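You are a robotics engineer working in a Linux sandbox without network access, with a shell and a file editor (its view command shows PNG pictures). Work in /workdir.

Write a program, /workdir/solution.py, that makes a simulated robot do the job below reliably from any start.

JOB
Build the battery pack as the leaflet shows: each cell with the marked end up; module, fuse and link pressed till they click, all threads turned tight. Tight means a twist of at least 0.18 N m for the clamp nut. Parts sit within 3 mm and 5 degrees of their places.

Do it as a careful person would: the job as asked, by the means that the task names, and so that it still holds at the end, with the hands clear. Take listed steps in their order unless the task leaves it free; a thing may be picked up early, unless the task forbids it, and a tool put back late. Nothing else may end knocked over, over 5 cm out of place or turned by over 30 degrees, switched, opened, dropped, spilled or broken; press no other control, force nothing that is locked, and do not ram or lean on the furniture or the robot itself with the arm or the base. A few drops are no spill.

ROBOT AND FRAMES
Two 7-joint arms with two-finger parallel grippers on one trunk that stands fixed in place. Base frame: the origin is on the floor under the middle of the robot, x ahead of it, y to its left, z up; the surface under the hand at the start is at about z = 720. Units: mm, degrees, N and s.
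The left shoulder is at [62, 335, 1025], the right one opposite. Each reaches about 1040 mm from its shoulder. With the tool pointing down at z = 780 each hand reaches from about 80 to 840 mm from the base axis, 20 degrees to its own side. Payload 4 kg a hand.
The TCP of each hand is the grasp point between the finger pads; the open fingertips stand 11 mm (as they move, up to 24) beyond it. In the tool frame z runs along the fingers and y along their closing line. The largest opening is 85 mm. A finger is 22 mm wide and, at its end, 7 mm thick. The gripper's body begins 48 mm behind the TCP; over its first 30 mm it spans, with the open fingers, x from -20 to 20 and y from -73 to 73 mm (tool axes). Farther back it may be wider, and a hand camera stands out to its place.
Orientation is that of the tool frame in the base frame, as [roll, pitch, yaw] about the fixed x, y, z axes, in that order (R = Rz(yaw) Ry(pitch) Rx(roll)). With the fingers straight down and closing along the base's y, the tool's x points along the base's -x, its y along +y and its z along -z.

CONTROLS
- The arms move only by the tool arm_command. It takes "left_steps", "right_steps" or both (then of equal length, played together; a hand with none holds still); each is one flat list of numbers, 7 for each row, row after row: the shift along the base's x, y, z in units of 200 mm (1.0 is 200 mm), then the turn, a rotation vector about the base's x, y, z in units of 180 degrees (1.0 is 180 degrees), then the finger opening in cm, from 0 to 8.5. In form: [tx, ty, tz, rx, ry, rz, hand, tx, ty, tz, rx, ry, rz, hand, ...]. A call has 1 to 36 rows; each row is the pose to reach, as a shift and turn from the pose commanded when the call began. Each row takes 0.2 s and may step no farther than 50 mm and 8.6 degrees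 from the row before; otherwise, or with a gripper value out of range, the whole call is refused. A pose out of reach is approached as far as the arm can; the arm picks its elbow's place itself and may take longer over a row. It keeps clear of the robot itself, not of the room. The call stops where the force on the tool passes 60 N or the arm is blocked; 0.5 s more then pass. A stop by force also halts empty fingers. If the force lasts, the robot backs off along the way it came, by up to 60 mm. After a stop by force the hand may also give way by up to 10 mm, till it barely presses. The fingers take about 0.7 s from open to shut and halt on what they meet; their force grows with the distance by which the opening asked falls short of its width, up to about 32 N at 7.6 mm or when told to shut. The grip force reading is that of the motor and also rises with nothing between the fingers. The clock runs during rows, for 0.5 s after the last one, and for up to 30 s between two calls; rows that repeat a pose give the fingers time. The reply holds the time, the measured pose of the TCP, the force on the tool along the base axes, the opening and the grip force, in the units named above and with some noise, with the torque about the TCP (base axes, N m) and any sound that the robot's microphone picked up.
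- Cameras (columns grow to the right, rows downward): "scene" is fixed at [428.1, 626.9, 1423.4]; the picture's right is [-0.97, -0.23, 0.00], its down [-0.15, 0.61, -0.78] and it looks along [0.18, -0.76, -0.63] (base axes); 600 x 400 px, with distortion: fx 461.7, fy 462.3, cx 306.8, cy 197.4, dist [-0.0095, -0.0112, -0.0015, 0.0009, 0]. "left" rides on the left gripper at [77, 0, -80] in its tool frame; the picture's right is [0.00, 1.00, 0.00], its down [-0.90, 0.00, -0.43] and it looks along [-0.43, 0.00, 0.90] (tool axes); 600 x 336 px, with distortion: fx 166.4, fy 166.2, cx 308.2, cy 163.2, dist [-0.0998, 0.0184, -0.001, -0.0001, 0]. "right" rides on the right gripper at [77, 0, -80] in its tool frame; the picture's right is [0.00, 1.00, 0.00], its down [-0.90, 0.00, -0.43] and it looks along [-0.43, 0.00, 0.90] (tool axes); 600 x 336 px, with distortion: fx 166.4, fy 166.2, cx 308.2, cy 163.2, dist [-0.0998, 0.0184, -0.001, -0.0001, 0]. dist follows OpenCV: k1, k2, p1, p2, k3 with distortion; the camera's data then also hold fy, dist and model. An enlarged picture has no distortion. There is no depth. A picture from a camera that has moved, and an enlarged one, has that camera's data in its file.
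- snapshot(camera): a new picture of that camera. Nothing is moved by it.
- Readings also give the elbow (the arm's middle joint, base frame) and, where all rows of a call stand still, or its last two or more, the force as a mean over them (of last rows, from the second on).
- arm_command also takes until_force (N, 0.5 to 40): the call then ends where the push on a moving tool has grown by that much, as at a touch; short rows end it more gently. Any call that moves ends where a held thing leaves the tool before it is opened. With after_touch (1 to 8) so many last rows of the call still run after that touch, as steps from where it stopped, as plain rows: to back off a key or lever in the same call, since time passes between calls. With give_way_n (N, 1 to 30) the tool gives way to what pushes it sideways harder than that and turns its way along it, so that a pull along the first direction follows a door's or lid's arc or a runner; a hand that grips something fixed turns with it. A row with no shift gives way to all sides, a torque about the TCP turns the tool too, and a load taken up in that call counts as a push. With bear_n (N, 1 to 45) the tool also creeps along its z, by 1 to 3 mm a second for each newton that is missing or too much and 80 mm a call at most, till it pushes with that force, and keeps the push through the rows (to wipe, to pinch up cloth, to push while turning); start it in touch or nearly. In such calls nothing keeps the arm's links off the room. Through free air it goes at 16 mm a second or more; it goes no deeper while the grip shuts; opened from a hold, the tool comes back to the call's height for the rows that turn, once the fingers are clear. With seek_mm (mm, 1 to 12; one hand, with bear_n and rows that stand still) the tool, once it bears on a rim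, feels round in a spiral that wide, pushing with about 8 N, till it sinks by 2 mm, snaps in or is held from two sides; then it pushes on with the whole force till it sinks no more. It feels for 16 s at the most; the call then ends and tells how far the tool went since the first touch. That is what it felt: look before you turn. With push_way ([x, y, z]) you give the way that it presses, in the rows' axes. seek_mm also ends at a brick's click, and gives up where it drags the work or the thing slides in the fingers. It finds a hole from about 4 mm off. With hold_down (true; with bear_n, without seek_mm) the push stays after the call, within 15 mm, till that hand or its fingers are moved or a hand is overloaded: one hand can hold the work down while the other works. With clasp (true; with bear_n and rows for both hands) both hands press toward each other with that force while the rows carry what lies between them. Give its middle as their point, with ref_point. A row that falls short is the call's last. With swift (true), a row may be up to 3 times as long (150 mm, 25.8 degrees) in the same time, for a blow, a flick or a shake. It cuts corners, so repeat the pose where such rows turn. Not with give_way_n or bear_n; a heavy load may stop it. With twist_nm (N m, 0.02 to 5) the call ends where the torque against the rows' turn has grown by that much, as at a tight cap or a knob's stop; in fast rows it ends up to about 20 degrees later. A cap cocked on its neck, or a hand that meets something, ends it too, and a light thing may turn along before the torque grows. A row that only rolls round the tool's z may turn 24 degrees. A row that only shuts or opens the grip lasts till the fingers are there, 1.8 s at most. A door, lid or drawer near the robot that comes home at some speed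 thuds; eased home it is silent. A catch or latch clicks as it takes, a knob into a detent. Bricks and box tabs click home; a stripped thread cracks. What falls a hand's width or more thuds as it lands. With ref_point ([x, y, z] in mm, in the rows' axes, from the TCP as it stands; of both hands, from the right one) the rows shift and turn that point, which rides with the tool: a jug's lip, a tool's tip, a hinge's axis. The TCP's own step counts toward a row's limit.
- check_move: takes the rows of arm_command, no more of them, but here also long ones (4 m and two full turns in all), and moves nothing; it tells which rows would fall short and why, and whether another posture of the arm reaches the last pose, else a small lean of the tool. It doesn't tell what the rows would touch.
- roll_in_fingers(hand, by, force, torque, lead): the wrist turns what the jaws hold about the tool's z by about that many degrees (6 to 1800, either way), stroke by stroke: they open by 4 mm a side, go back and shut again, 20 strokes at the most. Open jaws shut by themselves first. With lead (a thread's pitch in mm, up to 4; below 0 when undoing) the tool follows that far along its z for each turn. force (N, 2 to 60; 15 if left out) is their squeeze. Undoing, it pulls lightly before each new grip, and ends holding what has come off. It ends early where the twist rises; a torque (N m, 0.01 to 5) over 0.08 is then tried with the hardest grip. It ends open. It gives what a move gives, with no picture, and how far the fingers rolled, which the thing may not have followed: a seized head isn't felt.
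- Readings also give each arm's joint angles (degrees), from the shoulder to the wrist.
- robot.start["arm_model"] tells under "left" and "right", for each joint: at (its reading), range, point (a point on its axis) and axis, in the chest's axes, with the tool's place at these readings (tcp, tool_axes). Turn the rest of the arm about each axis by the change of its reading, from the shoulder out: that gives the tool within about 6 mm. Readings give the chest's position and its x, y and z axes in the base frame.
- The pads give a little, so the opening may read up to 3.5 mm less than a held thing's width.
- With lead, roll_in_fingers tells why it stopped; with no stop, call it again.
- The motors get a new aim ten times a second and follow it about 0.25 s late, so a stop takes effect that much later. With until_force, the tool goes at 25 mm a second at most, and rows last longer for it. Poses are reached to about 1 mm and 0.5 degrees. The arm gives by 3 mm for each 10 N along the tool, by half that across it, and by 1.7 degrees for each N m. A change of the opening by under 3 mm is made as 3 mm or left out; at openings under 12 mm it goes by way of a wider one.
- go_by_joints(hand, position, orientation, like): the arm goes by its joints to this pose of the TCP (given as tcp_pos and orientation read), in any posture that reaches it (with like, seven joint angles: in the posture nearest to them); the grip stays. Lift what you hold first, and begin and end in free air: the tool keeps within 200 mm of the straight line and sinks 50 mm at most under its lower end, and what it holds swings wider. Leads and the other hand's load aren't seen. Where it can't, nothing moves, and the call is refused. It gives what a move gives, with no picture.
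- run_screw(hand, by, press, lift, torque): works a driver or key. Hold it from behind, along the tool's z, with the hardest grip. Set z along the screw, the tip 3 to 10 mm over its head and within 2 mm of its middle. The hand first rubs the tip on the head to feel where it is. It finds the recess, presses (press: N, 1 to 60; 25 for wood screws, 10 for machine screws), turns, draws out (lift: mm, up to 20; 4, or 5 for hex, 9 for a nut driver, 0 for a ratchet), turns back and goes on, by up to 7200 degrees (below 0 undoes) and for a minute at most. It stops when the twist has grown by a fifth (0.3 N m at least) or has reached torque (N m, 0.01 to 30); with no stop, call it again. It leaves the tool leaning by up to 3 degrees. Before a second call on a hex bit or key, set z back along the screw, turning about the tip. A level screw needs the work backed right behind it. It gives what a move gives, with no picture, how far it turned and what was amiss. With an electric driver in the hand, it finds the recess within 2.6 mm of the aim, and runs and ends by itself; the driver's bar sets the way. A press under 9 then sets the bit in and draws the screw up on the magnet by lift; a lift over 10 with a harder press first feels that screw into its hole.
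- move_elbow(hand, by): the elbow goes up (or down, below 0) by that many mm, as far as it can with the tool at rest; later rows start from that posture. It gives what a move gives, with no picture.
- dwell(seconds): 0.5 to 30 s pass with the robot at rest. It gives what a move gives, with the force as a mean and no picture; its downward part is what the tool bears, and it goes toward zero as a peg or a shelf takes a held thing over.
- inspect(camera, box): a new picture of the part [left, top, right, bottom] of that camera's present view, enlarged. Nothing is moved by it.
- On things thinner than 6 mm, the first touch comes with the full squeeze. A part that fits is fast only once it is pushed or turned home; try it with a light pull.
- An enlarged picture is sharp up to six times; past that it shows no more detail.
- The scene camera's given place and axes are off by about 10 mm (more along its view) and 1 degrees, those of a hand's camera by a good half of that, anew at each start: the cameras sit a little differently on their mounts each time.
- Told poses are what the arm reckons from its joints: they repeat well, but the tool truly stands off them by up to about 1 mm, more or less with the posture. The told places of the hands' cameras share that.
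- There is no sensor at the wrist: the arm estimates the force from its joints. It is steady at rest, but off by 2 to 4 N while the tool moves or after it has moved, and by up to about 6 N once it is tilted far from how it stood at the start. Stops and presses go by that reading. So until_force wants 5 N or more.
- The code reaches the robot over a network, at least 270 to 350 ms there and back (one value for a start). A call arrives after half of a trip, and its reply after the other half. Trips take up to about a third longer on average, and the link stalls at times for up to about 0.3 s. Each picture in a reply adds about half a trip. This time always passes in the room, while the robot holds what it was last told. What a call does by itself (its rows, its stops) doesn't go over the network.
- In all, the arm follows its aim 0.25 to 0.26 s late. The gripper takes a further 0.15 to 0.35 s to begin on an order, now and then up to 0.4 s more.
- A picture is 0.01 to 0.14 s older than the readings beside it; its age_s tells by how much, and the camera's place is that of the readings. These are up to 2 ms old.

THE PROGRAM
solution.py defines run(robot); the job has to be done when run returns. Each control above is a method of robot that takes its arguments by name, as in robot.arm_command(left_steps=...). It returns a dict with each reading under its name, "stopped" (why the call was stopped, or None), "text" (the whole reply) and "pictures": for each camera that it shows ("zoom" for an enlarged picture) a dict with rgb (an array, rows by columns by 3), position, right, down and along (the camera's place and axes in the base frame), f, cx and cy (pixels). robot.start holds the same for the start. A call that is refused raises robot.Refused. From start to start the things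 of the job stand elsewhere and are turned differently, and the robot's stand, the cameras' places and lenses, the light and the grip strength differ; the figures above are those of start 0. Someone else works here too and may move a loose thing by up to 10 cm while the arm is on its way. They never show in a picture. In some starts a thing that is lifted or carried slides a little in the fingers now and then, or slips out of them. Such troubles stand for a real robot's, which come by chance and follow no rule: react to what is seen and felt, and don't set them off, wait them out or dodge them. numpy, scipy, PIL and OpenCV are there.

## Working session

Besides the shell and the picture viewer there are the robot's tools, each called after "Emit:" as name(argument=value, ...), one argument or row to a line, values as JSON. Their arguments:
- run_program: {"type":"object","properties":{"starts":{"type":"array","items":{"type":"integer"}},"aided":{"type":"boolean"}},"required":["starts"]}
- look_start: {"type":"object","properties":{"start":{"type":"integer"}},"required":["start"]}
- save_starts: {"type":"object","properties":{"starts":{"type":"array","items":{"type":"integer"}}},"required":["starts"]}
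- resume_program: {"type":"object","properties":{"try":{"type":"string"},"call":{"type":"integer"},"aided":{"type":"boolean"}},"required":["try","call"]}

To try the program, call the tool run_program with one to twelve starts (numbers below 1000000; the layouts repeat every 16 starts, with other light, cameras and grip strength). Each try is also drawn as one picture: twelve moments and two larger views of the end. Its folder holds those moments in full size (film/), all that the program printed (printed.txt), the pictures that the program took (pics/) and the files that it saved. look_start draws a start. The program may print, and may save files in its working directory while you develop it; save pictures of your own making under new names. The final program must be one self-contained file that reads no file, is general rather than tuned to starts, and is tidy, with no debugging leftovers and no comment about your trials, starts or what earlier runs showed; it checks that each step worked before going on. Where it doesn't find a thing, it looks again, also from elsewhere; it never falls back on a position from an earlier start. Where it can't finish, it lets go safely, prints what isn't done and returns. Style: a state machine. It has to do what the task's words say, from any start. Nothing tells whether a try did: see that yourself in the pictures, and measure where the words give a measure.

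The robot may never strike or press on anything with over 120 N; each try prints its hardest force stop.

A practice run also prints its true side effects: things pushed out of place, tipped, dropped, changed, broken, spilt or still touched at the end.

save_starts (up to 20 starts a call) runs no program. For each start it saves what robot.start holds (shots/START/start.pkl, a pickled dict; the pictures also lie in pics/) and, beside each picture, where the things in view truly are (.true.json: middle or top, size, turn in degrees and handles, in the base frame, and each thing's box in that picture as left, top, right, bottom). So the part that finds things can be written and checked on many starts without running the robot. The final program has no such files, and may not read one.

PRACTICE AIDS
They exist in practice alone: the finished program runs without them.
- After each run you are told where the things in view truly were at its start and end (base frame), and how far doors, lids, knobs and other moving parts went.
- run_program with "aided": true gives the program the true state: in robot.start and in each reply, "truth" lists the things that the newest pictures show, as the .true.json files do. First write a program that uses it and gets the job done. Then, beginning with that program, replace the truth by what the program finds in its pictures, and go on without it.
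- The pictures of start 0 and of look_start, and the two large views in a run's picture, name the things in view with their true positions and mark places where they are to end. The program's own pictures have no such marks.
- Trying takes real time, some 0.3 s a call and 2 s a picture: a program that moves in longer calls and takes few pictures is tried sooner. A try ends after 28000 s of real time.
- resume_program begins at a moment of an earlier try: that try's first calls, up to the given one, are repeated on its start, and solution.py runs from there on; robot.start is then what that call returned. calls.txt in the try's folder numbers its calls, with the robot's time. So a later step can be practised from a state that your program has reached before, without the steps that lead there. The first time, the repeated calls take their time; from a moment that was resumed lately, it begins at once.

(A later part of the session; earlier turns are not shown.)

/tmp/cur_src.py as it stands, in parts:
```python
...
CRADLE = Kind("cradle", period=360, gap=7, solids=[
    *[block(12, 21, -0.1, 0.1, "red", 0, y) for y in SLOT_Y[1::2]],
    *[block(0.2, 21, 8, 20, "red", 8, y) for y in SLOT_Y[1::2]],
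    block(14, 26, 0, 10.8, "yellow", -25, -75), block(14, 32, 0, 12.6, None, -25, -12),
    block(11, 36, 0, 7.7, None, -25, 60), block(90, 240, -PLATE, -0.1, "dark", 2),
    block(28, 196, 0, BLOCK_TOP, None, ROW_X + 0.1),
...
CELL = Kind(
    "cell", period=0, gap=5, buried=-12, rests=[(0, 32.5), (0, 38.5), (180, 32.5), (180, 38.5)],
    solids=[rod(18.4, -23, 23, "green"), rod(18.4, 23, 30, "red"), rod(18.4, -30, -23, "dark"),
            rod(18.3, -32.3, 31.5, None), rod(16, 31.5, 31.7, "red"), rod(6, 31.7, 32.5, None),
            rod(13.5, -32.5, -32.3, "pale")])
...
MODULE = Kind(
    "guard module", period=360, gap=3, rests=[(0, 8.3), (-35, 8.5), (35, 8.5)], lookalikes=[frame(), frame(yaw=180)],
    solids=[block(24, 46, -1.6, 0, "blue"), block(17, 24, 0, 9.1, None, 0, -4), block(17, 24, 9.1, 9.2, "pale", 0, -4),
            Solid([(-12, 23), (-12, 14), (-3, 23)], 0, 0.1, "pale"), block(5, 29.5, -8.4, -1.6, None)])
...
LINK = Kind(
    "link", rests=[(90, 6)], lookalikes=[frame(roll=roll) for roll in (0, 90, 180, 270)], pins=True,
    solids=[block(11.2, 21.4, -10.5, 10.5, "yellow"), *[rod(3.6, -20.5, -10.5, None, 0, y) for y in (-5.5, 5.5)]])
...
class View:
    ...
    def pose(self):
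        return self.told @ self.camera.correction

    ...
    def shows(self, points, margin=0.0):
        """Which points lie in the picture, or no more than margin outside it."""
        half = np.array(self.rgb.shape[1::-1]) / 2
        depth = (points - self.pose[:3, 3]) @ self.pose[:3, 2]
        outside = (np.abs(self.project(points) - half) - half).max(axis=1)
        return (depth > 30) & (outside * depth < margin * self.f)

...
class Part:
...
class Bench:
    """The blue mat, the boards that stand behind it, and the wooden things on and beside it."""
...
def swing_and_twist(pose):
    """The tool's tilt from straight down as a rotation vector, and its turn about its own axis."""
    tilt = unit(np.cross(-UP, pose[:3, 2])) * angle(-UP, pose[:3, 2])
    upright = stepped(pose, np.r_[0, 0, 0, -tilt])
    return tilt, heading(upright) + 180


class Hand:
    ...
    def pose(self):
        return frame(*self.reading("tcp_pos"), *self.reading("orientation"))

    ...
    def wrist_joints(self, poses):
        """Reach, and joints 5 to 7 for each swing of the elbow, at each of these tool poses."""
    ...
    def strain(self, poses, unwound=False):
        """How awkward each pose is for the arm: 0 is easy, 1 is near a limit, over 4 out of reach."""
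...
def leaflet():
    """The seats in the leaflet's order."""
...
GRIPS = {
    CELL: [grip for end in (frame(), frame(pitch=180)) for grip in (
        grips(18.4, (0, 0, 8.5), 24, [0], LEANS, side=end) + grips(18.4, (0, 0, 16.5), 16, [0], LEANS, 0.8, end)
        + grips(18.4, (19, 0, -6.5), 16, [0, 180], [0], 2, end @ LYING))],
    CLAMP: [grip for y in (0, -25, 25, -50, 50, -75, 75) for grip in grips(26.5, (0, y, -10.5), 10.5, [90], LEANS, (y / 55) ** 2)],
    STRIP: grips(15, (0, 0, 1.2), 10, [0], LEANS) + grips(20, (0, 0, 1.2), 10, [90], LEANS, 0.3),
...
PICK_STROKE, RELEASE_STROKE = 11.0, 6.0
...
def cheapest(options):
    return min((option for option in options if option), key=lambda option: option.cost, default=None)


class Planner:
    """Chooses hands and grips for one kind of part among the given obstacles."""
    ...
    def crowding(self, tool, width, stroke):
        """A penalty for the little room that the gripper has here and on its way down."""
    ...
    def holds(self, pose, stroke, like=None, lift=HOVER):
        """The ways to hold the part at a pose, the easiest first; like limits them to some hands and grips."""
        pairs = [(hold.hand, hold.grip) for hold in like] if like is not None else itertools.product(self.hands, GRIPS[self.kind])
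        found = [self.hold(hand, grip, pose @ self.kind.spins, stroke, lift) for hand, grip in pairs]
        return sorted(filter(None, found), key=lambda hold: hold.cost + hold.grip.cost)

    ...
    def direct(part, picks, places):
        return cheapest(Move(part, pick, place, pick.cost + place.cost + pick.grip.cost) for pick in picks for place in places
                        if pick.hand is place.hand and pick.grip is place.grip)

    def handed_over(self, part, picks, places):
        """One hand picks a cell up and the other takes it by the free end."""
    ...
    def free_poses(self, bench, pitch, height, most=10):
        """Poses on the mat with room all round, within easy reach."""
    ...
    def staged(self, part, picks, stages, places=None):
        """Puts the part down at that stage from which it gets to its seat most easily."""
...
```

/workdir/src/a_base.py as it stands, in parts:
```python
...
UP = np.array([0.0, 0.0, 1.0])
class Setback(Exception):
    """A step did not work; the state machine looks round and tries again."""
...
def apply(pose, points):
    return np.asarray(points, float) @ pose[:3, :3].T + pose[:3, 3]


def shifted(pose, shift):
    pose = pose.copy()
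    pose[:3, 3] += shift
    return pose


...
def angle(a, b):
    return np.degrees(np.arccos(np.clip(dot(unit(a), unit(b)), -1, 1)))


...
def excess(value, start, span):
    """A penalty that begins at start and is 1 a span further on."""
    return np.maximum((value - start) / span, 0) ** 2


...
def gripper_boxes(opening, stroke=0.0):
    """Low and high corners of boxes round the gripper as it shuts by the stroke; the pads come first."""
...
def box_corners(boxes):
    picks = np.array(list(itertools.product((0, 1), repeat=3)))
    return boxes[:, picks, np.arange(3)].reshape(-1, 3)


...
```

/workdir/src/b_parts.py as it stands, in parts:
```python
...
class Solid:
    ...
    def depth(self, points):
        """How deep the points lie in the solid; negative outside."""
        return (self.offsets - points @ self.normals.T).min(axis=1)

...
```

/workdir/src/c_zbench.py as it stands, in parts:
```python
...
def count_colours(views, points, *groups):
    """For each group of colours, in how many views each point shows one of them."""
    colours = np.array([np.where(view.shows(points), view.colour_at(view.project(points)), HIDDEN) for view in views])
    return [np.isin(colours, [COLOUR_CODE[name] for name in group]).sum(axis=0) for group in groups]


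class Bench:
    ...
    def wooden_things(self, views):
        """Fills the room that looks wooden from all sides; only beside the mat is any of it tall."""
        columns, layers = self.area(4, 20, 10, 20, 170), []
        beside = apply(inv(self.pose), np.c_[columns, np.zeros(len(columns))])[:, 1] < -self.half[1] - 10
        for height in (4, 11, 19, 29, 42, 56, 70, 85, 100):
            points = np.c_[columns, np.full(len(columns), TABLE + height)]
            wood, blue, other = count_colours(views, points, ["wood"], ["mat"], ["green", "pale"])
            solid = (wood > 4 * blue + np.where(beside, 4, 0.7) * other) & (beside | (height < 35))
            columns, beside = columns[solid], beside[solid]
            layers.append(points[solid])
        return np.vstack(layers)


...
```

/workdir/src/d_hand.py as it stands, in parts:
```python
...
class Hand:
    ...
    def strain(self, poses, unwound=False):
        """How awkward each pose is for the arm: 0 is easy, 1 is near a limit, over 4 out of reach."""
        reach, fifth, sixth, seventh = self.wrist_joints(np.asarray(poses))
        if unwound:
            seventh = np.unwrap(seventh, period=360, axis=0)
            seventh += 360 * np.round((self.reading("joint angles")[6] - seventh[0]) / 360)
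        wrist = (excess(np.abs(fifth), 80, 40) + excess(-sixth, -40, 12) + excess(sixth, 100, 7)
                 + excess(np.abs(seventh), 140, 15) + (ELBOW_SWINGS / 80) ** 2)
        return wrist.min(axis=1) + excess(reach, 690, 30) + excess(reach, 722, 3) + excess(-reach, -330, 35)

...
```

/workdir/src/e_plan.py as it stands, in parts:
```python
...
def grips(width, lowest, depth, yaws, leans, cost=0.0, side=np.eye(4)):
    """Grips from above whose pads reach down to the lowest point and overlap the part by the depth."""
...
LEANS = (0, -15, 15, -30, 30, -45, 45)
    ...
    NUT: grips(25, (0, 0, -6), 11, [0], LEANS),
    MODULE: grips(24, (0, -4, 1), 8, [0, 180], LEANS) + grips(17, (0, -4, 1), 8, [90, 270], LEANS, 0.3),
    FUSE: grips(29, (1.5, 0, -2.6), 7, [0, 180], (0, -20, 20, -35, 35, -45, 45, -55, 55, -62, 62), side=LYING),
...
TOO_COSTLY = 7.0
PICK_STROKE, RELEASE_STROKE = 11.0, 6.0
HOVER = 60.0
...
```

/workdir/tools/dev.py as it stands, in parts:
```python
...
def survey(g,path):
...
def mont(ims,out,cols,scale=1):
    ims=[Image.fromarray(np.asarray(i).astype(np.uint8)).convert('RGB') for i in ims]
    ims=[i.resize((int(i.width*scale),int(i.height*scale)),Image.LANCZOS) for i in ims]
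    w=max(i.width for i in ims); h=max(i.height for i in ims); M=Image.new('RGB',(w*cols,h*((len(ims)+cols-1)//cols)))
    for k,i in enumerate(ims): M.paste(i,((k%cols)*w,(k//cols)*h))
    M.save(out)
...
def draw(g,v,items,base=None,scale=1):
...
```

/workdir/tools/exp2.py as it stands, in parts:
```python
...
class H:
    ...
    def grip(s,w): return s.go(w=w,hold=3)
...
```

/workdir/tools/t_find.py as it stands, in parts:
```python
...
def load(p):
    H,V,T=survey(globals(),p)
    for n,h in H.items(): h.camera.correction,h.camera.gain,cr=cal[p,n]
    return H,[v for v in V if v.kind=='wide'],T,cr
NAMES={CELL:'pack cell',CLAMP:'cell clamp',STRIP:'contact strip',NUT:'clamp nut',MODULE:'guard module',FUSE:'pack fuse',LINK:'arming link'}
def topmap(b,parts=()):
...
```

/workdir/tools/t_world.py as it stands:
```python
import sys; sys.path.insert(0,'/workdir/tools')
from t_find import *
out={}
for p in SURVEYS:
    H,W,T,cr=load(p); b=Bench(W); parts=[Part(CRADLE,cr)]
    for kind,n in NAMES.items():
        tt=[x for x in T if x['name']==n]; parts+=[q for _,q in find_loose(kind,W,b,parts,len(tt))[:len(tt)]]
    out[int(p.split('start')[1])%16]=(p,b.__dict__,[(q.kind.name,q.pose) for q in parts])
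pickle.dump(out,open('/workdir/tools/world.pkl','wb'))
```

```bash
cd /workdir; cat > src/f_world.py <<'E'


# ---------------------------------------------------------------- what is known, and what to move next

class World:
    def __init__(self, hands):
        self.hands, self.seats, self.loose = hands, leaflet(), []
        self.bench = self.cradle = None

    def pose_of(self, seat):
        return self.cradle.pose @ seat.pose

    def built(self):
        return [self.cradle] + [Part(seat.kind, self.pose_of(seat)) for seat in self.seats if seat.filled]

    def obstacles(self, *without):
        parts = [part for part in self.built() + self.loose if part not in without]
        return np.vstack([self.bench.fixtures] + [part.points for part in parts])

    def lying_on(self, part):
        """The loose parts that would be lifted with this one."""
        points = part.points
        tree = cKDTree(points[:, :2])
        found = []
        for other in (other for other in self.loose if other is not part):
            distance, nearest = tree.query(other.points[:, :2])
            over = distance < 2.5
            if over.any() and np.mean(other.points[over, 2]) > np.mean(points[tree.query_ball_point(
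                    points[nearest[over], :2].mean(axis=0), 20) or nearest[over], 2]) + 2:
                found.append(other)
        return found

    def rest_for(self, kind, pose):
        """The usual rest of this kind that is nearest to the pose."""
        rests = [rest for rest in kind.rests if rest[0] % 90 == 0]
        return min(rests, key=lambda rest: (abs(rest[0] - angle(pose[:3, 2], UP)) // 20, rest[1]))

    def move_aside(self, part, keep_free):
        """A move that takes a part to a free spot, clear of the given points."""
        planner = Planner(self.hands, part.kind, self.obstacles(part))
        picks = planner.holds(part.pose, PICK_STROKE)
        spots = Planner(self.hands, part.kind, np.vstack([planner.obstacles, keep_free]))
        return planner.staged(part, picks, spots.free_poses(self.bench, *self.rest_for(part.kind, part.pose)))

    def next_move(self, seat):
        """The move that fills the seat or, if there is none, one that leads to it."""
        goal, kind = self.pose_of(seat), seat.kind
        parts = [part for part in self.loose if part.kind is kind]
        if not parts:
            raise Setback(f"no loose {kind.name} is to be seen")
        free = [part for part in parts if not self.lying_on(part)]
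        planners = {part: Planner(self.hands, kind, self.obstacles(part)) for part in free}
        picks = {part: planners[part].holds(part.pose, PICK_STROKE) for part in free}
        places = Planner(self.hands, kind, self.obstacles(*parts[:len(parts) == 1])).places(goal)
        move = cheapest(Planner.direct(part, picks[part], places) for part in free)
        if kind is CELL and not move:
            turned = [part for part in free if part.pose[:3, 2] @ goal[:3, 2] < 0.5]
            same = len(free) - len(turned)
            move = not same and cheapest(planners[part].handed_over(part, picks[part], places) for part in turned)
        if move:
            move.seat = seat
        if not move or move.cost > 6 and not move.meeting:
            rest = self.rest_for(kind, goal)
            easiest = sorted((part for part in free if picks[part] and (kind is not CELL or part.pose[:3, 2] @ goal[:3, 2] > -0.5)),
                             key=lambda part: picks[part][0].cost)
            move = cheapest([move] + [planners[part].staged(part, picks[part], planners[part].free_poses(self.bench, *rest), places)
                                      for part in easiest[:1] if places])
        return move or self.clearing_move(parts, goal)

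    def clearing_move(self, parts, goal):
        """A move that takes away what lies on or next to one of these parts."""
        for part in parts:
            tree = cKDTree(part.points[:, :2])
            gaps = {other: tree.query(other.points[:, :2])[0].min() for other in self.loose if other is not part}
            for other in self.lying_on(part) or sorted((other for other in gaps if gaps[other] < 35), key=gaps.get):
                move = self.move_aside(other, np.vstack([part.points, other.points]))
                if move:
                    return move
        raise Setback(f"no way was found to hold the {parts[0].kind.name}")
E
cat > tools/t_plan.py <<'E'
import sys,time; sys.path.insert(0,'/workdir/tools')
from t_find import *
WD=pickle.load(open('/workdir/tools/world.pkl','rb'))
KINDS={k.name:k for k in [CRADLE]+list(NAMES)}
def world(l):
    p,b,parts=WD[l]; H,V,T=survey(globals(),p); w=World(list(H.values()))
    w.bench=Bench.__new__(Bench); w.bench.__dict__.update(b); P=[Part(KINDS[n],q) for n,q in parts]; w.cradle=P[0]; w.loose=P[1:]; return w
def desc(h): 
    t=h.tool; return '%s%+d/%d:%.1f'%(h.hand.name[0],h.grip.lean,(swing_and_twist(t)[1]+180)%360-180,h.cost)
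if __name__=='__main__':
  for l in map(int,sys.argv[1:]):
    w=world(l); t0=time.time(); print('L%d'%l,w.cradle.pose[:2,3].round(),end=' ')
    for seat in w.seats:
        if seat.name=='right nut': w.cradle.pose=shifted(w.cradle.pose,[min(0,675-w.cradle.pose[0,3]),0,0])
        for n in range(4):
            try: m=w.next_move(seat)
            except Setback as e: print('[%s FAIL %s]'%(seat.name,e),end=' '); w.loose.remove([p for p in w.loose if p.kind is seat.kind][-1]); break
            tag=seat.name.split()[1] if seat.kind is CELL else m.part.kind.name.split()[-1]
            print('[%s%s %s>%s%s]'%(tag,'' if m.seat else '*',desc(m.pick),'H%.1f>'%sum(h.cost for h in m.meeting) if m.meeting else '',desc(m.place)),end=' ',flush=True)
            if m.seat: w.loose.remove(m.part); break
            m.part.pose=m.place.pose
        seat.filled=True
    print('%.0fs'%(time.time()-t0))
E
(python3 tools/t_plan.py 0 4 > /tmp/o1 2>&1 &  python3 tools/t_plan.py 13 1 > /tmp/o2 2>&1; wait); cat /tmp/o1 /tmp/o2
```

```text
L0 [725. -99.] [1 r-30/179:0.0>r-30/-109:0.1] [3 r-15/-75:0.0>r-15/175:0.0] [5 r-15/-90:0.0>r-15/175:0.0] [7 r-30/-164:0.0>r-30/145:0.0] [2 r-30/179:0.0>r-30/-94:1.1] [4 r-30/-119:0.0>r-30/-94:1.0] [6 l+15/29:0.0>H0.0>r-15/-94:0.3] [8 l-15/179:0.0>H0.0>r-15/-94:0.2] [clamp r+30/-90:0.0>r+30/85:0.2] [strip r-30/179:0.0>r-30/175:0.7] [nut r+0/90:0.0>r+0/55:0.4] [left nut FAIL no way was found to hold the nut] [module r+0/84:1.9>r+0/175:1.1] [fuse* r+0/164:0.0>r+0/-120:0.0] [fuse l-55/60:0.0>l-55/-4:1.5] [link* r-20/125:2.5>r-20/-90:0.0] [link l-55/90:0.0>l-55/-4:1.9] 11s
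L4 [742.  -2.] [1 r-45/165:0.0>r-45/-106:0.4] [3 l-15/60:0.0>l-15/163:0.0] [5 l+30/119:0.0>l+30/13:0.0] [7 l-30/90:0.0>l-30/178:0.0] [2 l-45/119:0.0>l-45/88:1.3] [4 r-45/-164:0.2>r-45/-91:1.2] [6 l-15/-149:0.0>H0.0>r+30/88:2.0] [8 l+15/29:0.0>H0.0>r-30/-91:1.2] [strip* r+15/-21:0.0>r+15/0:0.0] [clamp r-45/-89:0.0>r-45/-91:0.6] [strip r+30/0:0.0>r+30/-1:0.7] [nut r+0/-149:0.0>r+0/88:0.4] [nut* r+0/-165:0.0>r+0/90:0.0] [nut l+0/90:0.0>l+0/73:0.4] [module r-15/-169:0.1>r-15/178:0.8] [fuse* r+0/-142:0.0>r+0/-90:0.0] [fuse l-55/90:0.0>l-55/-1:1.6] [link* r+0/-177:0.2>r+0/-90:0.0] [link l-55/90:0.0>l-55/-1:1.9] 11s
L13 [740.  93.] [1 l+15/150:0.0>l+15/-74:0.4] [3 l-15/-134:0.0>l-15/165:0.0] [5 l-15/-119:0.0>l-15/-179:0.0] [7 l-15/-134:0.0>l-15/150:0.0] [2 l-15/149:0.0>l-15/90:1.2] [4 l+30/60:0.0>l+30/-89:1.5] [6 l+0/-164:0.0>H0.0>r+45/90:1.9] [8 l+15/44:0.0>H0.0>r+45/90:1.1] [clamp FAIL no way was found to hold the clamp] [strip l+15/161:0.0>l+15/0:1.0] [nut r+0/-119:0.0>r+0/-119:1.9] [nut* r+0/-29:0.0>r+0/90:0.0] [nut l+0/90:0.0>l+0/-119:0.4] [guard module FAIL no way was found to hold the guard module] [fuse FAIL no way was found to hold the fuse] [link r-55/112:0.7>r-55/0:2.0] 8s
L1 [695. -71.] [1 r-15/-179:0.0>r-15/-102:0.1] [3 l-15/104:0.0>l-15/152:0.0] [5 r-15/-104:0.0>r-15/-177:0.0] [7 r-15/-149:0.0>r-15/-132:0.0] [2 l-15/-75:0.0>l-15/92:0.8] [4 r-30/-164:0.0>r-30/-87:1.0] [6 l+0/29:0.0>H0.6>r+15/92:0.2] [8 l+0/-59:0.0>H1.2>r+0/-87:0.1] [strip* l+0/15:0.0>l+0/-180:0.0] [strip* l+0/-180:0.0>l+0/0:0.1] [clamp r-30/90:0.0>r-30/-87:0.2] [strip r-15/-180:0.0>r-15/-177:0.8] [nut r+0/-29:0.0>r+0/-72:0.4] [nut l+0/134:0.9>l+0/122:0.9] [module r-15/85:0.0>r-15/-177:0.8] [fuse r-55/-112:1.4>r-55/2:2.0] [link* r+20/121:1.8>r+20/-120:0.0] [link l-55/60:0.0>l-55/2:1.9] 12s
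```

```bash
cd /workdir; python3 - <<'E'
p='src/d_hand.py'; s=open(p).read()
s=s.replace("return wrist.min(axis=1) + excess(reach, 690, 30) + excess(reach, 722, 3) + excess(-reach, -330, 35)",
"stretch = excess(reach, 560, 250) + excess(reach, 690, 30) + excess(reach, 722, 3) + excess(-reach, -330, 35)\n        return wrist.min(axis=1) + stretch")
open(p,'w').write(s)
E
cat > /tmp/a.py <<'E'
import sys; sys.path.insert(0,'/workdir/tools')
from t_plan import *
w=world(13)
for p in w.loose[8:]:
    pl=Planner(w.hands,p.kind,w.obstacles(p)); hs=pl.holds(p.pose,PICK_STROKE)
    print(p.kind.name,p.pose[:3,3],p.pose[:3,2].round(2),[q.kind.name for q in w.lying_on(p)],[desc(h) for h in hs[:5]])
im=cv2.resize(topmap(w.bench,w.loose+[w.cradle]),None,fx=2,fy=2,interpolation=0)
H,W,T,cr=load(WD[13][0]); v=min((v for v in W if v.shows(np.array([[567.,24,729]]))[0]),key=lambda v:norm(v.pose[:3,3]-[567,24,800]))
mont([im,draw(globals(),v,[(p.kind,p.pose,(255,255,0)) for p in w.loose[8:] if p.kind is MODULE],scale=1.4)],'v/a.png',2)
E
python3 /tmp/a.py
```

```text
clamp [613.6 101.7 732.5] [0. 0. 1.] ['guard module'] ['l+0/-94:0.0', 'l-15/85:0.0', 'l+15/-94:0.0', 'r-15/-94:0.1', 'r+15/85:0.1']
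contact strip [575.2 352.4 724.4] [ 0.1 -0.   1. ] [] ['l+0/161:0.0', 'l+15/161:0.1', 'l-15/161:0.3', 'l+0/-108:0.0', 'l-15/-108:0.0']
nut [ 625.  -107.5  729.6] [-0. -0.  1.] [] ['r+0/-164:0.0', 'r+15/-45:0.0', 'r-15/134:0.0', 'l-15/134:0.1', 'l+15/-75:0.1']
nut [ 565.4 -215.8  729.8] [-0. -0.  1.] [] ['r+0/-29:0.0', 'r-15/-59:0.0', 'r+15/120:0.0', 'l-15/134:0.2', 'r-30/119:0.0']
guard module [568.7  24.2 728. ] [-0.3  0.5  0.8] [] []
fuse [ 751.9 -323.7  724.4] [-0.8 -0.6 -0. ] [] []
link [ 636.2 -198.3  726. ] [-0.4  0.9 -0. ] [] ['r+35/112:0.8', 'r-35/-67:0.8', 'r-45/112:1.0', 'r+45/-67:1.0', 'r-55/112:0.8']
```

View /workdir/v/a.png

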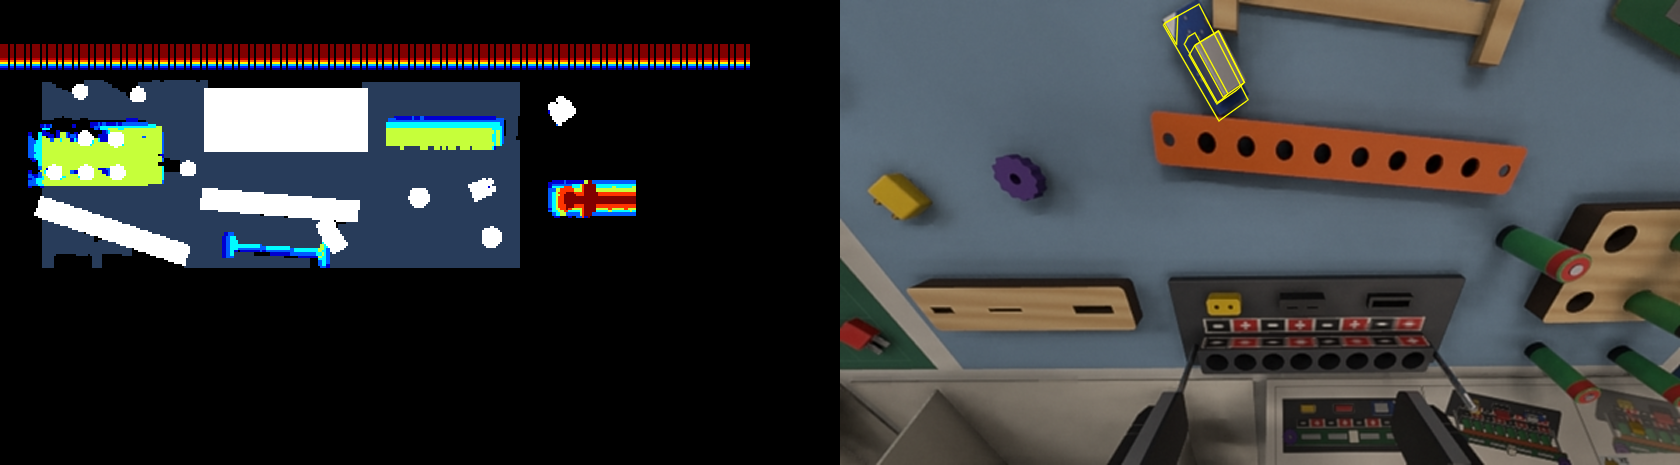

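```bash
cd /workdir; cat > /tmp/a.py <<'E'
import sys; sys.path.insert(0,'/workdir/tools')
from t_plan import *
w=world(13)
for p in w.loose[-2:]:
    pl=Planner(w.hands,p.kind,w.obstacles(p))
    for g in GRIPS[p.kind][:3]:
        for s in p.kind.spins:
            t=p.pose@s@g.tool; c=apply(t,box_corners(gripper_boxes(g.width+11,11)))
            print(g.lean,t[:3,3],t[:3,2],w.hands[1].strain([t]),c[:,2].min().round(1),pl.crowding(t,g.width,11),np.array(w.hands[1].wrist_joints(t[None])[1:])[:,0,3])
E
python3 /tmp/a.py
```

```text
0 [ 750.7 -324.5  745.4] [-0.  0. -1.] [0.3] 721.8 inf [-31.6  72.1  20.6]
0 [ 750.7 -324.5  703.4] [ 0. -0.  1.] [5094.4] 393.4 inf [148.3 135.5 -30.3]
-20 [ 747.8 -326.5  747.8] [ 0.3  0.2 -0.9] [0.2] 721.8 inf [-28.7  36.9  20.6]
-20 [ 747.8 -326.4  701. ] [0.3 0.2 0.9] [2122.2] 394.0 inf [134.5 121.5 -26.9]
20 [ 753.5 -322.6  747.8] [-0.3 -0.2 -0.9] [425.6] 721.8 inf [-39.2 105.8  27.8]
20 [ 753.5 -322.6  701. ] [-0.3 -0.2  0.9] [8461.9] 394.0 inf [165.1 148.1 -38.9]
0 [ 635.6 -196.7  746.1] [ 0. -0. -1.] [0.] 722.0 inf [ -36.9   56.3 -105.1]
0 [ 635.6 -196.7  705.8] [-0.  0.  1.] [2249.7] 395.8 inf [148.  139.8  83.4]
-20 [ 633.7 -192.3  748.4] [ 0.1 -0.3 -0.9] [0.] 722.0 1.7872748514172359 [ -57.9   64.7 -127.4]
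-20 [ 633.7 -192.3  703.5] [ 0.1 -0.3  0.9] [1744.8] 396.5 inf [178.  136.9  71.7]
20 [ 637.6 -201.4  748.4] [-0.1  0.3 -0.9] [0.1] 722.0 inf [-12.6  59.9 -80. ]
20 [ 637.6 -201.4  703.5] [-0.1  0.3  0.9] [2491.2] 396.5 inf [117.8 139.6  96.2]
```

```bash
cd /workdir; python3 - <<'E'
p='src/c_zbench.py'; s=open(p).read()
s=s.replace('''            wood, blue, other = count_colours(views, points, ["wood"], ["mat"], ["green", "pale"])
            solid = (wood > 4 * blue + np.where(beside, 4, 0.7) * other) & (beside | (height < 35))
''','''            wood, blue, other = count_colours(views, points, ["wood"], ["mat"],
                                              ["green", "pale", "red", "yellow", "orange"])
            solid = (wood > 1 + 4 * blue + np.where(beside, 3, 0.7) * other) & (beside | (height < 35))
''')
open(p,'w').write(s)
p='src/e_plan.py'; s=open(p).read()
s=s.replace('''    MODULE: grips(24, (0, -4, 1), 8, [0, 180], LEANS) + grips(17, (0, -4, 1), 8, [90, 270], LEANS, 0.3),''',
'''    MODULE: [grip for x in (0, -4, 4) for grip in grips(24, (x, -4, 1), 8, [0, 180], LEANS, abs(x) / 4)]
    + grips(17, (0, -4, 1), 8, [90, 270], LEANS, 0.3),''')
s=s.replace("PICK_STROKE, RELEASE_STROKE = 11.0, 6.0","PICK_STROKE, RELEASE_STROKE = 9.0, 6.0")
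open(p,'w').write(s)
p='src/f_world.py'; s=open(p).read()
i=s.index('        points = part.points\n        tree = cKDTree(points[:, :2])'); j=s.index('    def rest_for')
s=s[:i]+'''        def over(other):
            points = apply(inv(part.pose), other.points)
            return sum(np.sum(solid.depth(points - drop * part.pose[2, :3]) > 1.5) for drop in range(4, 30, 4)
                       for solid in part.kind.solids[:2])

        return [other for other in self.loose if other is not part and other.pose[2, 3] > part.pose[2, 3] - 3 and over(other) > 3]

'''+s[j:]
open(p,'w').write(s)
E
python3 tools/t_world.py; sed -i 's/w.cradle.pose=shifted(w.cradle.pose,\[min(0,675-w.cradle.pose\[0,3\]),0,0\])/w.cradle.pose=shifted(w.cradle.pose,[min(0,660-w.cradle.pose[0,3]),0,0])/' tools/t_plan.py
(python3 tools/t_plan.py 13 2 5 6 7 > /tmp/o1 2>&1 &  python3 tools/t_plan.py 8 9 10 11 15 1 > /tmp/o2 2>&1; wait); cat /tmp/o1 /tmp/o2
```

```text
L13 [740.  93.] [1 l-15/135:0.0>l-15/105:0.7] [3 l-15/134:0.0>l-15/165:0.2] [5 l-15/-119:0.0>l-15/165:0.2] [7 l-15/119:0.0>l-15/150:0.3] [2 l-15/-150:0.0>l-15/90:1.6] [4 l+30/-45:0.0>l+30/-89:1.9] [6 l+15/29:0.2>H0.0>r+45/90:2.3] [8 l+15/-30:0.2>H0.0>r+45/90:1.5] [clamp l-45/85:0.0>l-45/90:0.7] [strip l-15/161:0.3>l-15/-179:1.0] [nut r+0/-29:0.0>r+0/-119:1.3] [nut l+0/135:1.5>l+0/120:0.6] [guard module FAIL no way was found to hold the guard module] [fuse* r-20/-146:0.2>r-20/-90:0.0] [fuse r-55/-90:0.0>r-55/0:1.5] [link r-55/112:0.0>r-55/0:2.0] 10s
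L2 [737.   0.] [1 r-45/179:0.0>r-45/-105:0.6] [3 l-15/90:0.0>l-15/149:0.3] [5 l-30/90:0.0>l-30/179:0.1] [7 l-30/-105:0.0>l-30/164:0.2] [2 l+30/45:0.0>l+30/-90:2.1] [4 l-45/119:0.0>l-45/89:1.4] [6 l+15/-29:0.1>H0.0>r-30/-90:2.3] [8 l-15/134:0.2>H0.0>r-30/-90:1.5] [clamp r-45/-95:0.0>r-45/-90:0.9] [strip l-30/-175:0.1>l-30/179:0.8] [nut r+0/-164:0.0>r+0/-120:0.6] [nut* r+15/-119:0.0>r+15/90:0.0] [nut l+0/150:0.0>l+0/119:0.6] [module r+15/-5:0.6>r+15/0:0.4] [fuse* r+0/78:0.1>r+0/-90:0.0] [fuse l-55/90:0.0>l-55/0:1.6] [link* r-20/-145:0.6>r-20/-90:0.0] [link l-55/90:0.0>l-55/0:1.9] 14s
L5 [ 728. -120.] [1 r-30/-90:0.0>r-30/-106:0.2] [3 r-15/-135:0.1>r-15/-166:0.2] [5 r-15/-135:0.1>r-15/-166:0.1] [7 r-30/-104:0.2>r-30/148:0.0] [2 r+30/60:0.2>r+30/88:1.5] [4 r-30/-119:0.3>r-30/-91:1.3] [6 l-15/-179:0.1>H0.0>r+15/88:0.8] [8 l-30/119:0.2>H0.0>r-15/-91:0.6] [strip* l+15/-11:0.1>l+15/-180:0.0] [clamp r-30/-90:0.0>r-30/-91:0.6] [strip r-15/-180:0.1>r-15/178:0.9] [nut r+0/0:0.0>r+0/-121:0.5] [nut r+0/-179:0.0>r+0/-121:1.4] [module r+0/-169:0.0>r+0/178:1.2] [fuse* r+0/162:0.0>r+0/-90:0.0] [fuse l-55/90:0.1>l-55/-1:1.5] [link FAIL no way was found to hold the link] 13s
L6 [728.  85.] [1 l+15/119:0.0>l+15/-74:0.6] [3 l-15/-104:0.0>l-15/165:0.1] [5 l-15/-60:0.0>l-15/165:0.2] [7 l-15/104:0.0>l-15/150:0.3] [2 l-15/149:0.0>l-15/90:0.9] [4 l-15/-149:0.0>l-15/90:1.4] [6 l+15/44:0.2>H0.0>r-45/-89:1.6] [8 l+15/29:0.2>H0.0>r+30/90:2.2] [clamp l-30/89:0.0>l-30/90:0.7] [strip l-15/153:0.2>l-15/-179:1.0] [nut r+0/-165:0.1>r+0/-119:1.1] [nut* r-15/-164:0.1>r-15/105:0.0] [nut l+0/135:0.2>l+0/120:0.6] [module l+15/-52:2.3>l+15/-179:1.1] [fuse r+45/69:0.4>r+45/-179:2.6] [link* r+0/-75:0.0>r+0/-150:0.0] [link l-55/-150:0.0>l-55/0:2.0] 13s
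L7 [741.  -8.] [1 r-45/-165:0.0>r-45/-109:0.6] [3 l-30/-120:0.0>l-30/-169:0.1] [5 l-30/-134:0.0>l-30/175:0.1] [7 l-30/-104:0.0>l-30/175:0.2] [2 r-45/-165:0.2>r-45/-94:1.5] [4 r-45/-164:0.5>r-45/-94:1.1] [6 l-15/179:0.1>H0.0>r-30/-94:1.6] [8 l-15/135:0.2>H0.0>r+30/85:1.0] [clamp r-45/-90:0.0>r-45/-94:0.4] [strip l-30/-164:0.0>l-30/175:0.8] [nut r+0/-164:0.0>r+0/-124:0.6] [nut* r+0/-165:0.0>r+0/-150:0.0] [nut l+0/150:0.0>l+0/115:0.7] [module r-15/-87:0.0>r-15/175:0.9] [fuse r+45/48:1.0>r+45/175:2.8] [link FAIL no way was found to hold the link] 10s
L8 [729. -65.] [1 r+30/89:0.0>r+30/71:0.3] [3 r+30/0:0.0>r+30/56:0.1] [5 r-15/-135:0.1>r-15/-153:0.2] [7 r+30/15:0.1>r+30/-18:0.0] [2 r-30/-149:0.3>r-30/-93:1.9] [4 r-30/-134:0.6>r-30/-93:1.4] [6 l+15/29:0.2>H0.0>r+15/86:1.1] [8 l-15/134:0.3>H0.0>r+15/86:0.6] [clamp r+30/90:0.0>r+30/86:0.6] [strip r+15/-170:0.0>r+15/-3:1.1] [nut r+0/-149:0.0>r+0/-123:0.6] [nut* r+15/-59:0.0>r+15/0:0.0] [nut l+0/150:0.0>l+0/116:1.0] [module* r-15/-163:0.1>r-15/90:0.0] [module r+15/-180:0.0>r+15/-3:0.8] [fuse l-55/170:0.2>l-55/-3:1.5] [link FAIL no way was found to hold the link] 13s
L9 [688. -19.] [1 r+30/0:0.0>r+30/69:0.2] [3 l-15/59:0.0>l-15/159:0.2] [5 l-15/-119:0.0>l-15/144:0.2] [7 l+30/-120:0.0>l+30/-5:0.1] [2 l-15/-135:0.0>l-15/84:0.9] [4 l-30/-134:0.0>l-30/84:1.4] [6 l-15/-165:0.0>H0.0>r+15/84:0.4] [8 l-15/149:0.0>H0.6>r+0/-95:0.3] [clamp r-30/-92:0.0>r-30/-95:0.4] [strip l+30/6:0.1>l+30/-5:0.7] [nut r+0/-164:0.0>r+0/-125:0.6] [nut* r-15/75:0.0>r-15/105:0.0] [nut l+0/135:0.0>l+0/114:0.7] [module r+15/-62:0.0>r+15/-5:0.8] [fuse* r+0/-43:0.0>r+0/-90:0.0] [fuse r-55/-90:0.1>r-55/-5:1.6] [link* r+20/62:0.3>r+20/-180:0.0] [link l-55/-180:0.0>l-55/-5:1.9] 15s
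L10 [730.  39.] [1 l-15/-104:0.0>l-15/100:1.0] [3 l-15/-120:0.0>l-15/160:0.2] [5 l-15/104:0.0>l-15/160:0.3] [7 l-30/105:0.0>l-30/175:0.1] [2 l+30/44:0.0>l+30/-94:2.4] [4 l-30/-134:0.0>l-30/85:2.6] [6 l-15/179:0.0>H0.0>r-30/-94:1.6] [8 l-15/179:0.1>H0.0>r-30/-94:0.9] [strip* l+15/-9:0.4>l+15/-180:0.0] [clamp r-45/-98:0.0>r-45/-94:0.4] [strip l+30/-180:0.1>l+30/-4:0.8] [nut r+0/-165:0.1>r+0/-124:0.7] [nut* r-15/-179:0.1>r-15/-135:0.1] [nut l+0/-60:0.0>l+0/115:0.6] [module r+15/145:0.0>r+15/-4:0.9] [fuse r+45/-34:0.0>r+45/175:2.6] [link r-55/88:0.1>r-55/-4:2.0] 12s
L11 [ 683. -114.] [1 r+15/74:0.0>r+15/74:0.2] [3 r-15/-105:0.0>r-15/-165:0.1] [5 r-15/-120:0.0>r-15/-165:0.0] [7 r-15/-119:0.1>r-15/179:0.0] [2 r-15/-134:0.3>r-15/-90:0.5] [4 r-30/-164:0.1>r-30/-90:1.2] [6 l-15/164:0.0>H0.6>r+0/-90:0.2] [8 l-15/149:0.1>H0.6>r+0/-90:0.2] [clamp r-15/-81:0.0>r-15/-90:0.5] [strip r-15/-175:0.0>r-15/179:0.8] [nut r+0/-135:0.0>r+0/-120:0.6] [nut r+0/-120:0.1>r+0/-120:1.5] [module r+0/-166:0.2>r+0/179:1.2] [fuse* r+0/143:0.0>r+0/-120:0.0] [fuse l-55/60:0.0>l-55/0:1.5] [link* r+0/67:0.0>r+0/-120:0.0] [link l-55/60:0.0>l-55/0:2.0] 16s
L15 [741.  -9.] [1 r-45/179:0.0>r-45/-105:0.6] [3 l-30/90:0.0>l-30/179:0.1] [5 l-30/74:0.0>l-30/179:0.1] [7 l-30/-119:0.0>l-30/164:0.2] [2 l+30/-59:0.0>l+30/-90:2.5] [4 l-45/119:0.0>l-45/89:1.7] [6 l-15/179:0.0>H0.0>r+30/89:2.4] [8 l+15/30:0.2>H0.0>r-30/-90:1.6] [strip* l+30/23:0.7>l+30/-180:0.1] [clamp r-45/-89:0.0>r-45/-90:1.0] [strip r+30/0:0.1>r+30/0:0.8] [nut r+0/-59:0.0>r+0/-120:0.6] [nut l+0/135:0.1>l+0/119:0.7] [module r+15/159:0.2>r+15/0:0.8] [fuse r-45/106:0.1>r-45/0:3.1] [link* r+20/64:0.1>r+20/-90:0.0] [link l-55/90:0.0>l-55/0:1.9] 11s
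L1 [695. -71.] [1 r+30/-75:0.0>r+30/77:0.2] [3 r-15/-119:0.0>r-15/-147:0.1] [5 r-15/-135:0.0>r-15/-162:0.1] [7 r-15/-134:0.2>r-15/-177:0.1] [2 l-15/119:0.0>l-15/92:1.2] [4 l-30/-134:0.0>l-30/92:1.4] [6 l-15/150:0.0>H0.0>r+15/92:0.5] [8 l-15/149:0.0>H0.6>r+0/-87:0.4] [strip* r+0/-164:0.0>r+0/-180:0.1] [clamp r+30/90:0.0>r+30/92:0.5] [strip r+15/-180:0.0>r+15/2:1.0] [nut r+0/-135:0.1>r+0/-117:0.6] [nut* r+15/-29:0.0>r+15/90:0.0] [nut l+0/150:0.0>l+0/122:0.8] [module r-15/85:0.0>r-15/-177:0.8] [fuse r-55/-112:1.4>r-55/2:2.1] [link r-55/-58:0.1>r-55/2:2.8] 12s
```

```bash
cd /workdir; cat > /tmp/a.py <<'E'
import sys; sys.path.insert(0,'/workdir/tools')
from t_plan import *
ims=[]
for l,kind in ((5,LINK),(7,LINK),(8,LINK),(13,MODULE)):
    w=world(l); si=[s.kind for s in w.seats].index(kind)
    for s in w.seats[:si]: s.filled=True; w.loose.remove([p for p in w.loose if p.kind is s.kind][0])
    w.cradle.pose=shifted(w.cradle.pose,[min(0,660-w.cradle.pose[0,3]),0,0])
    p=[p for p in w.loose if p.kind is kind][0]
    pl=Planner(w.hands,p.kind,w.obstacles(p)); hs=pl.holds(p.pose,PICK_STROKE)
    print(l,p.pose[:3,3],p.pose[:3,2].round(2),[desc(h) for h in hs[:5]],[desc(h) for h in pl.places(w.pose_of(w.seats[si]))[:6]])
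    ims.append(topmap(w.bench,w.loose+[w.cradle]))
    if kind is MODULE:
        F=apply(inv(p.pose),w.bench.fixtures); print(F[norm(F,axis=1)<27].round())
mont(ims,'v/a.png',2,1.5)
E
python3 /tmp/a.py | tr -d '\n' | sed 's/  */ /g'
```

```text
5 [ 635.5 -260.3 726.1] [ 0.9 0.3 -0. ] [] ['l+55/178:2.0', 'l-55/-1:2.0', 'l-62/-1:2.1', 'l+62/178:2.1', 'r-62/-1:2.4', 'r+62/178:2.4']7 [ 599.4 -121.9 726.2] [ 0.8 -0.6 0. ] [] ['l-55/-4:1.9', 'l+55/175:1.9', 'r-55/-4:2.2', 'r+55/175:2.2', 'l-62/-4:2.0', 'l+62/175:2.0']8 [ 724.5 -422.1 725.8] [-1. -0.2 0. ] [] ['l-55/-3:1.9', 'l+55/176:1.9', 'l+62/176:2.0', 'l-62/-3:2.0', 'r+62/176:2.2', 'r-62/-3:2.2']13 [568.7 24.2 728. ] [-0.3 0.5 0.8] [] ['l+15/0:0.9', 'l-15/-179:0.9', 'l+0/-179:1.1', 'r+15/0:1.1', 'r-15/-179:1.1', 'r-30/-179:1.0'][[14. 18. 5.] [17. 16. 7.] [19. 14. 9.] [12. 15. 4.] [15. 13. 6.] [18. 11. 8.] [20. 9. 10.] [13. 9. 5.] [16. 7. 7.] [19. 5. 9.] [12. 16. 13.] [15. 14. 15.] [11. 13. 12.] [13. 11. 14.] [16. 9. 16.] [ 9. 10. 10.] [12. 8. 13.] [14. 6. 15.] [ 8. 11. 20.] [11. 9. 22.] [ 4. 10. 17.] [ 7. 8. 19.] [ 9. 6. 21.]]
```

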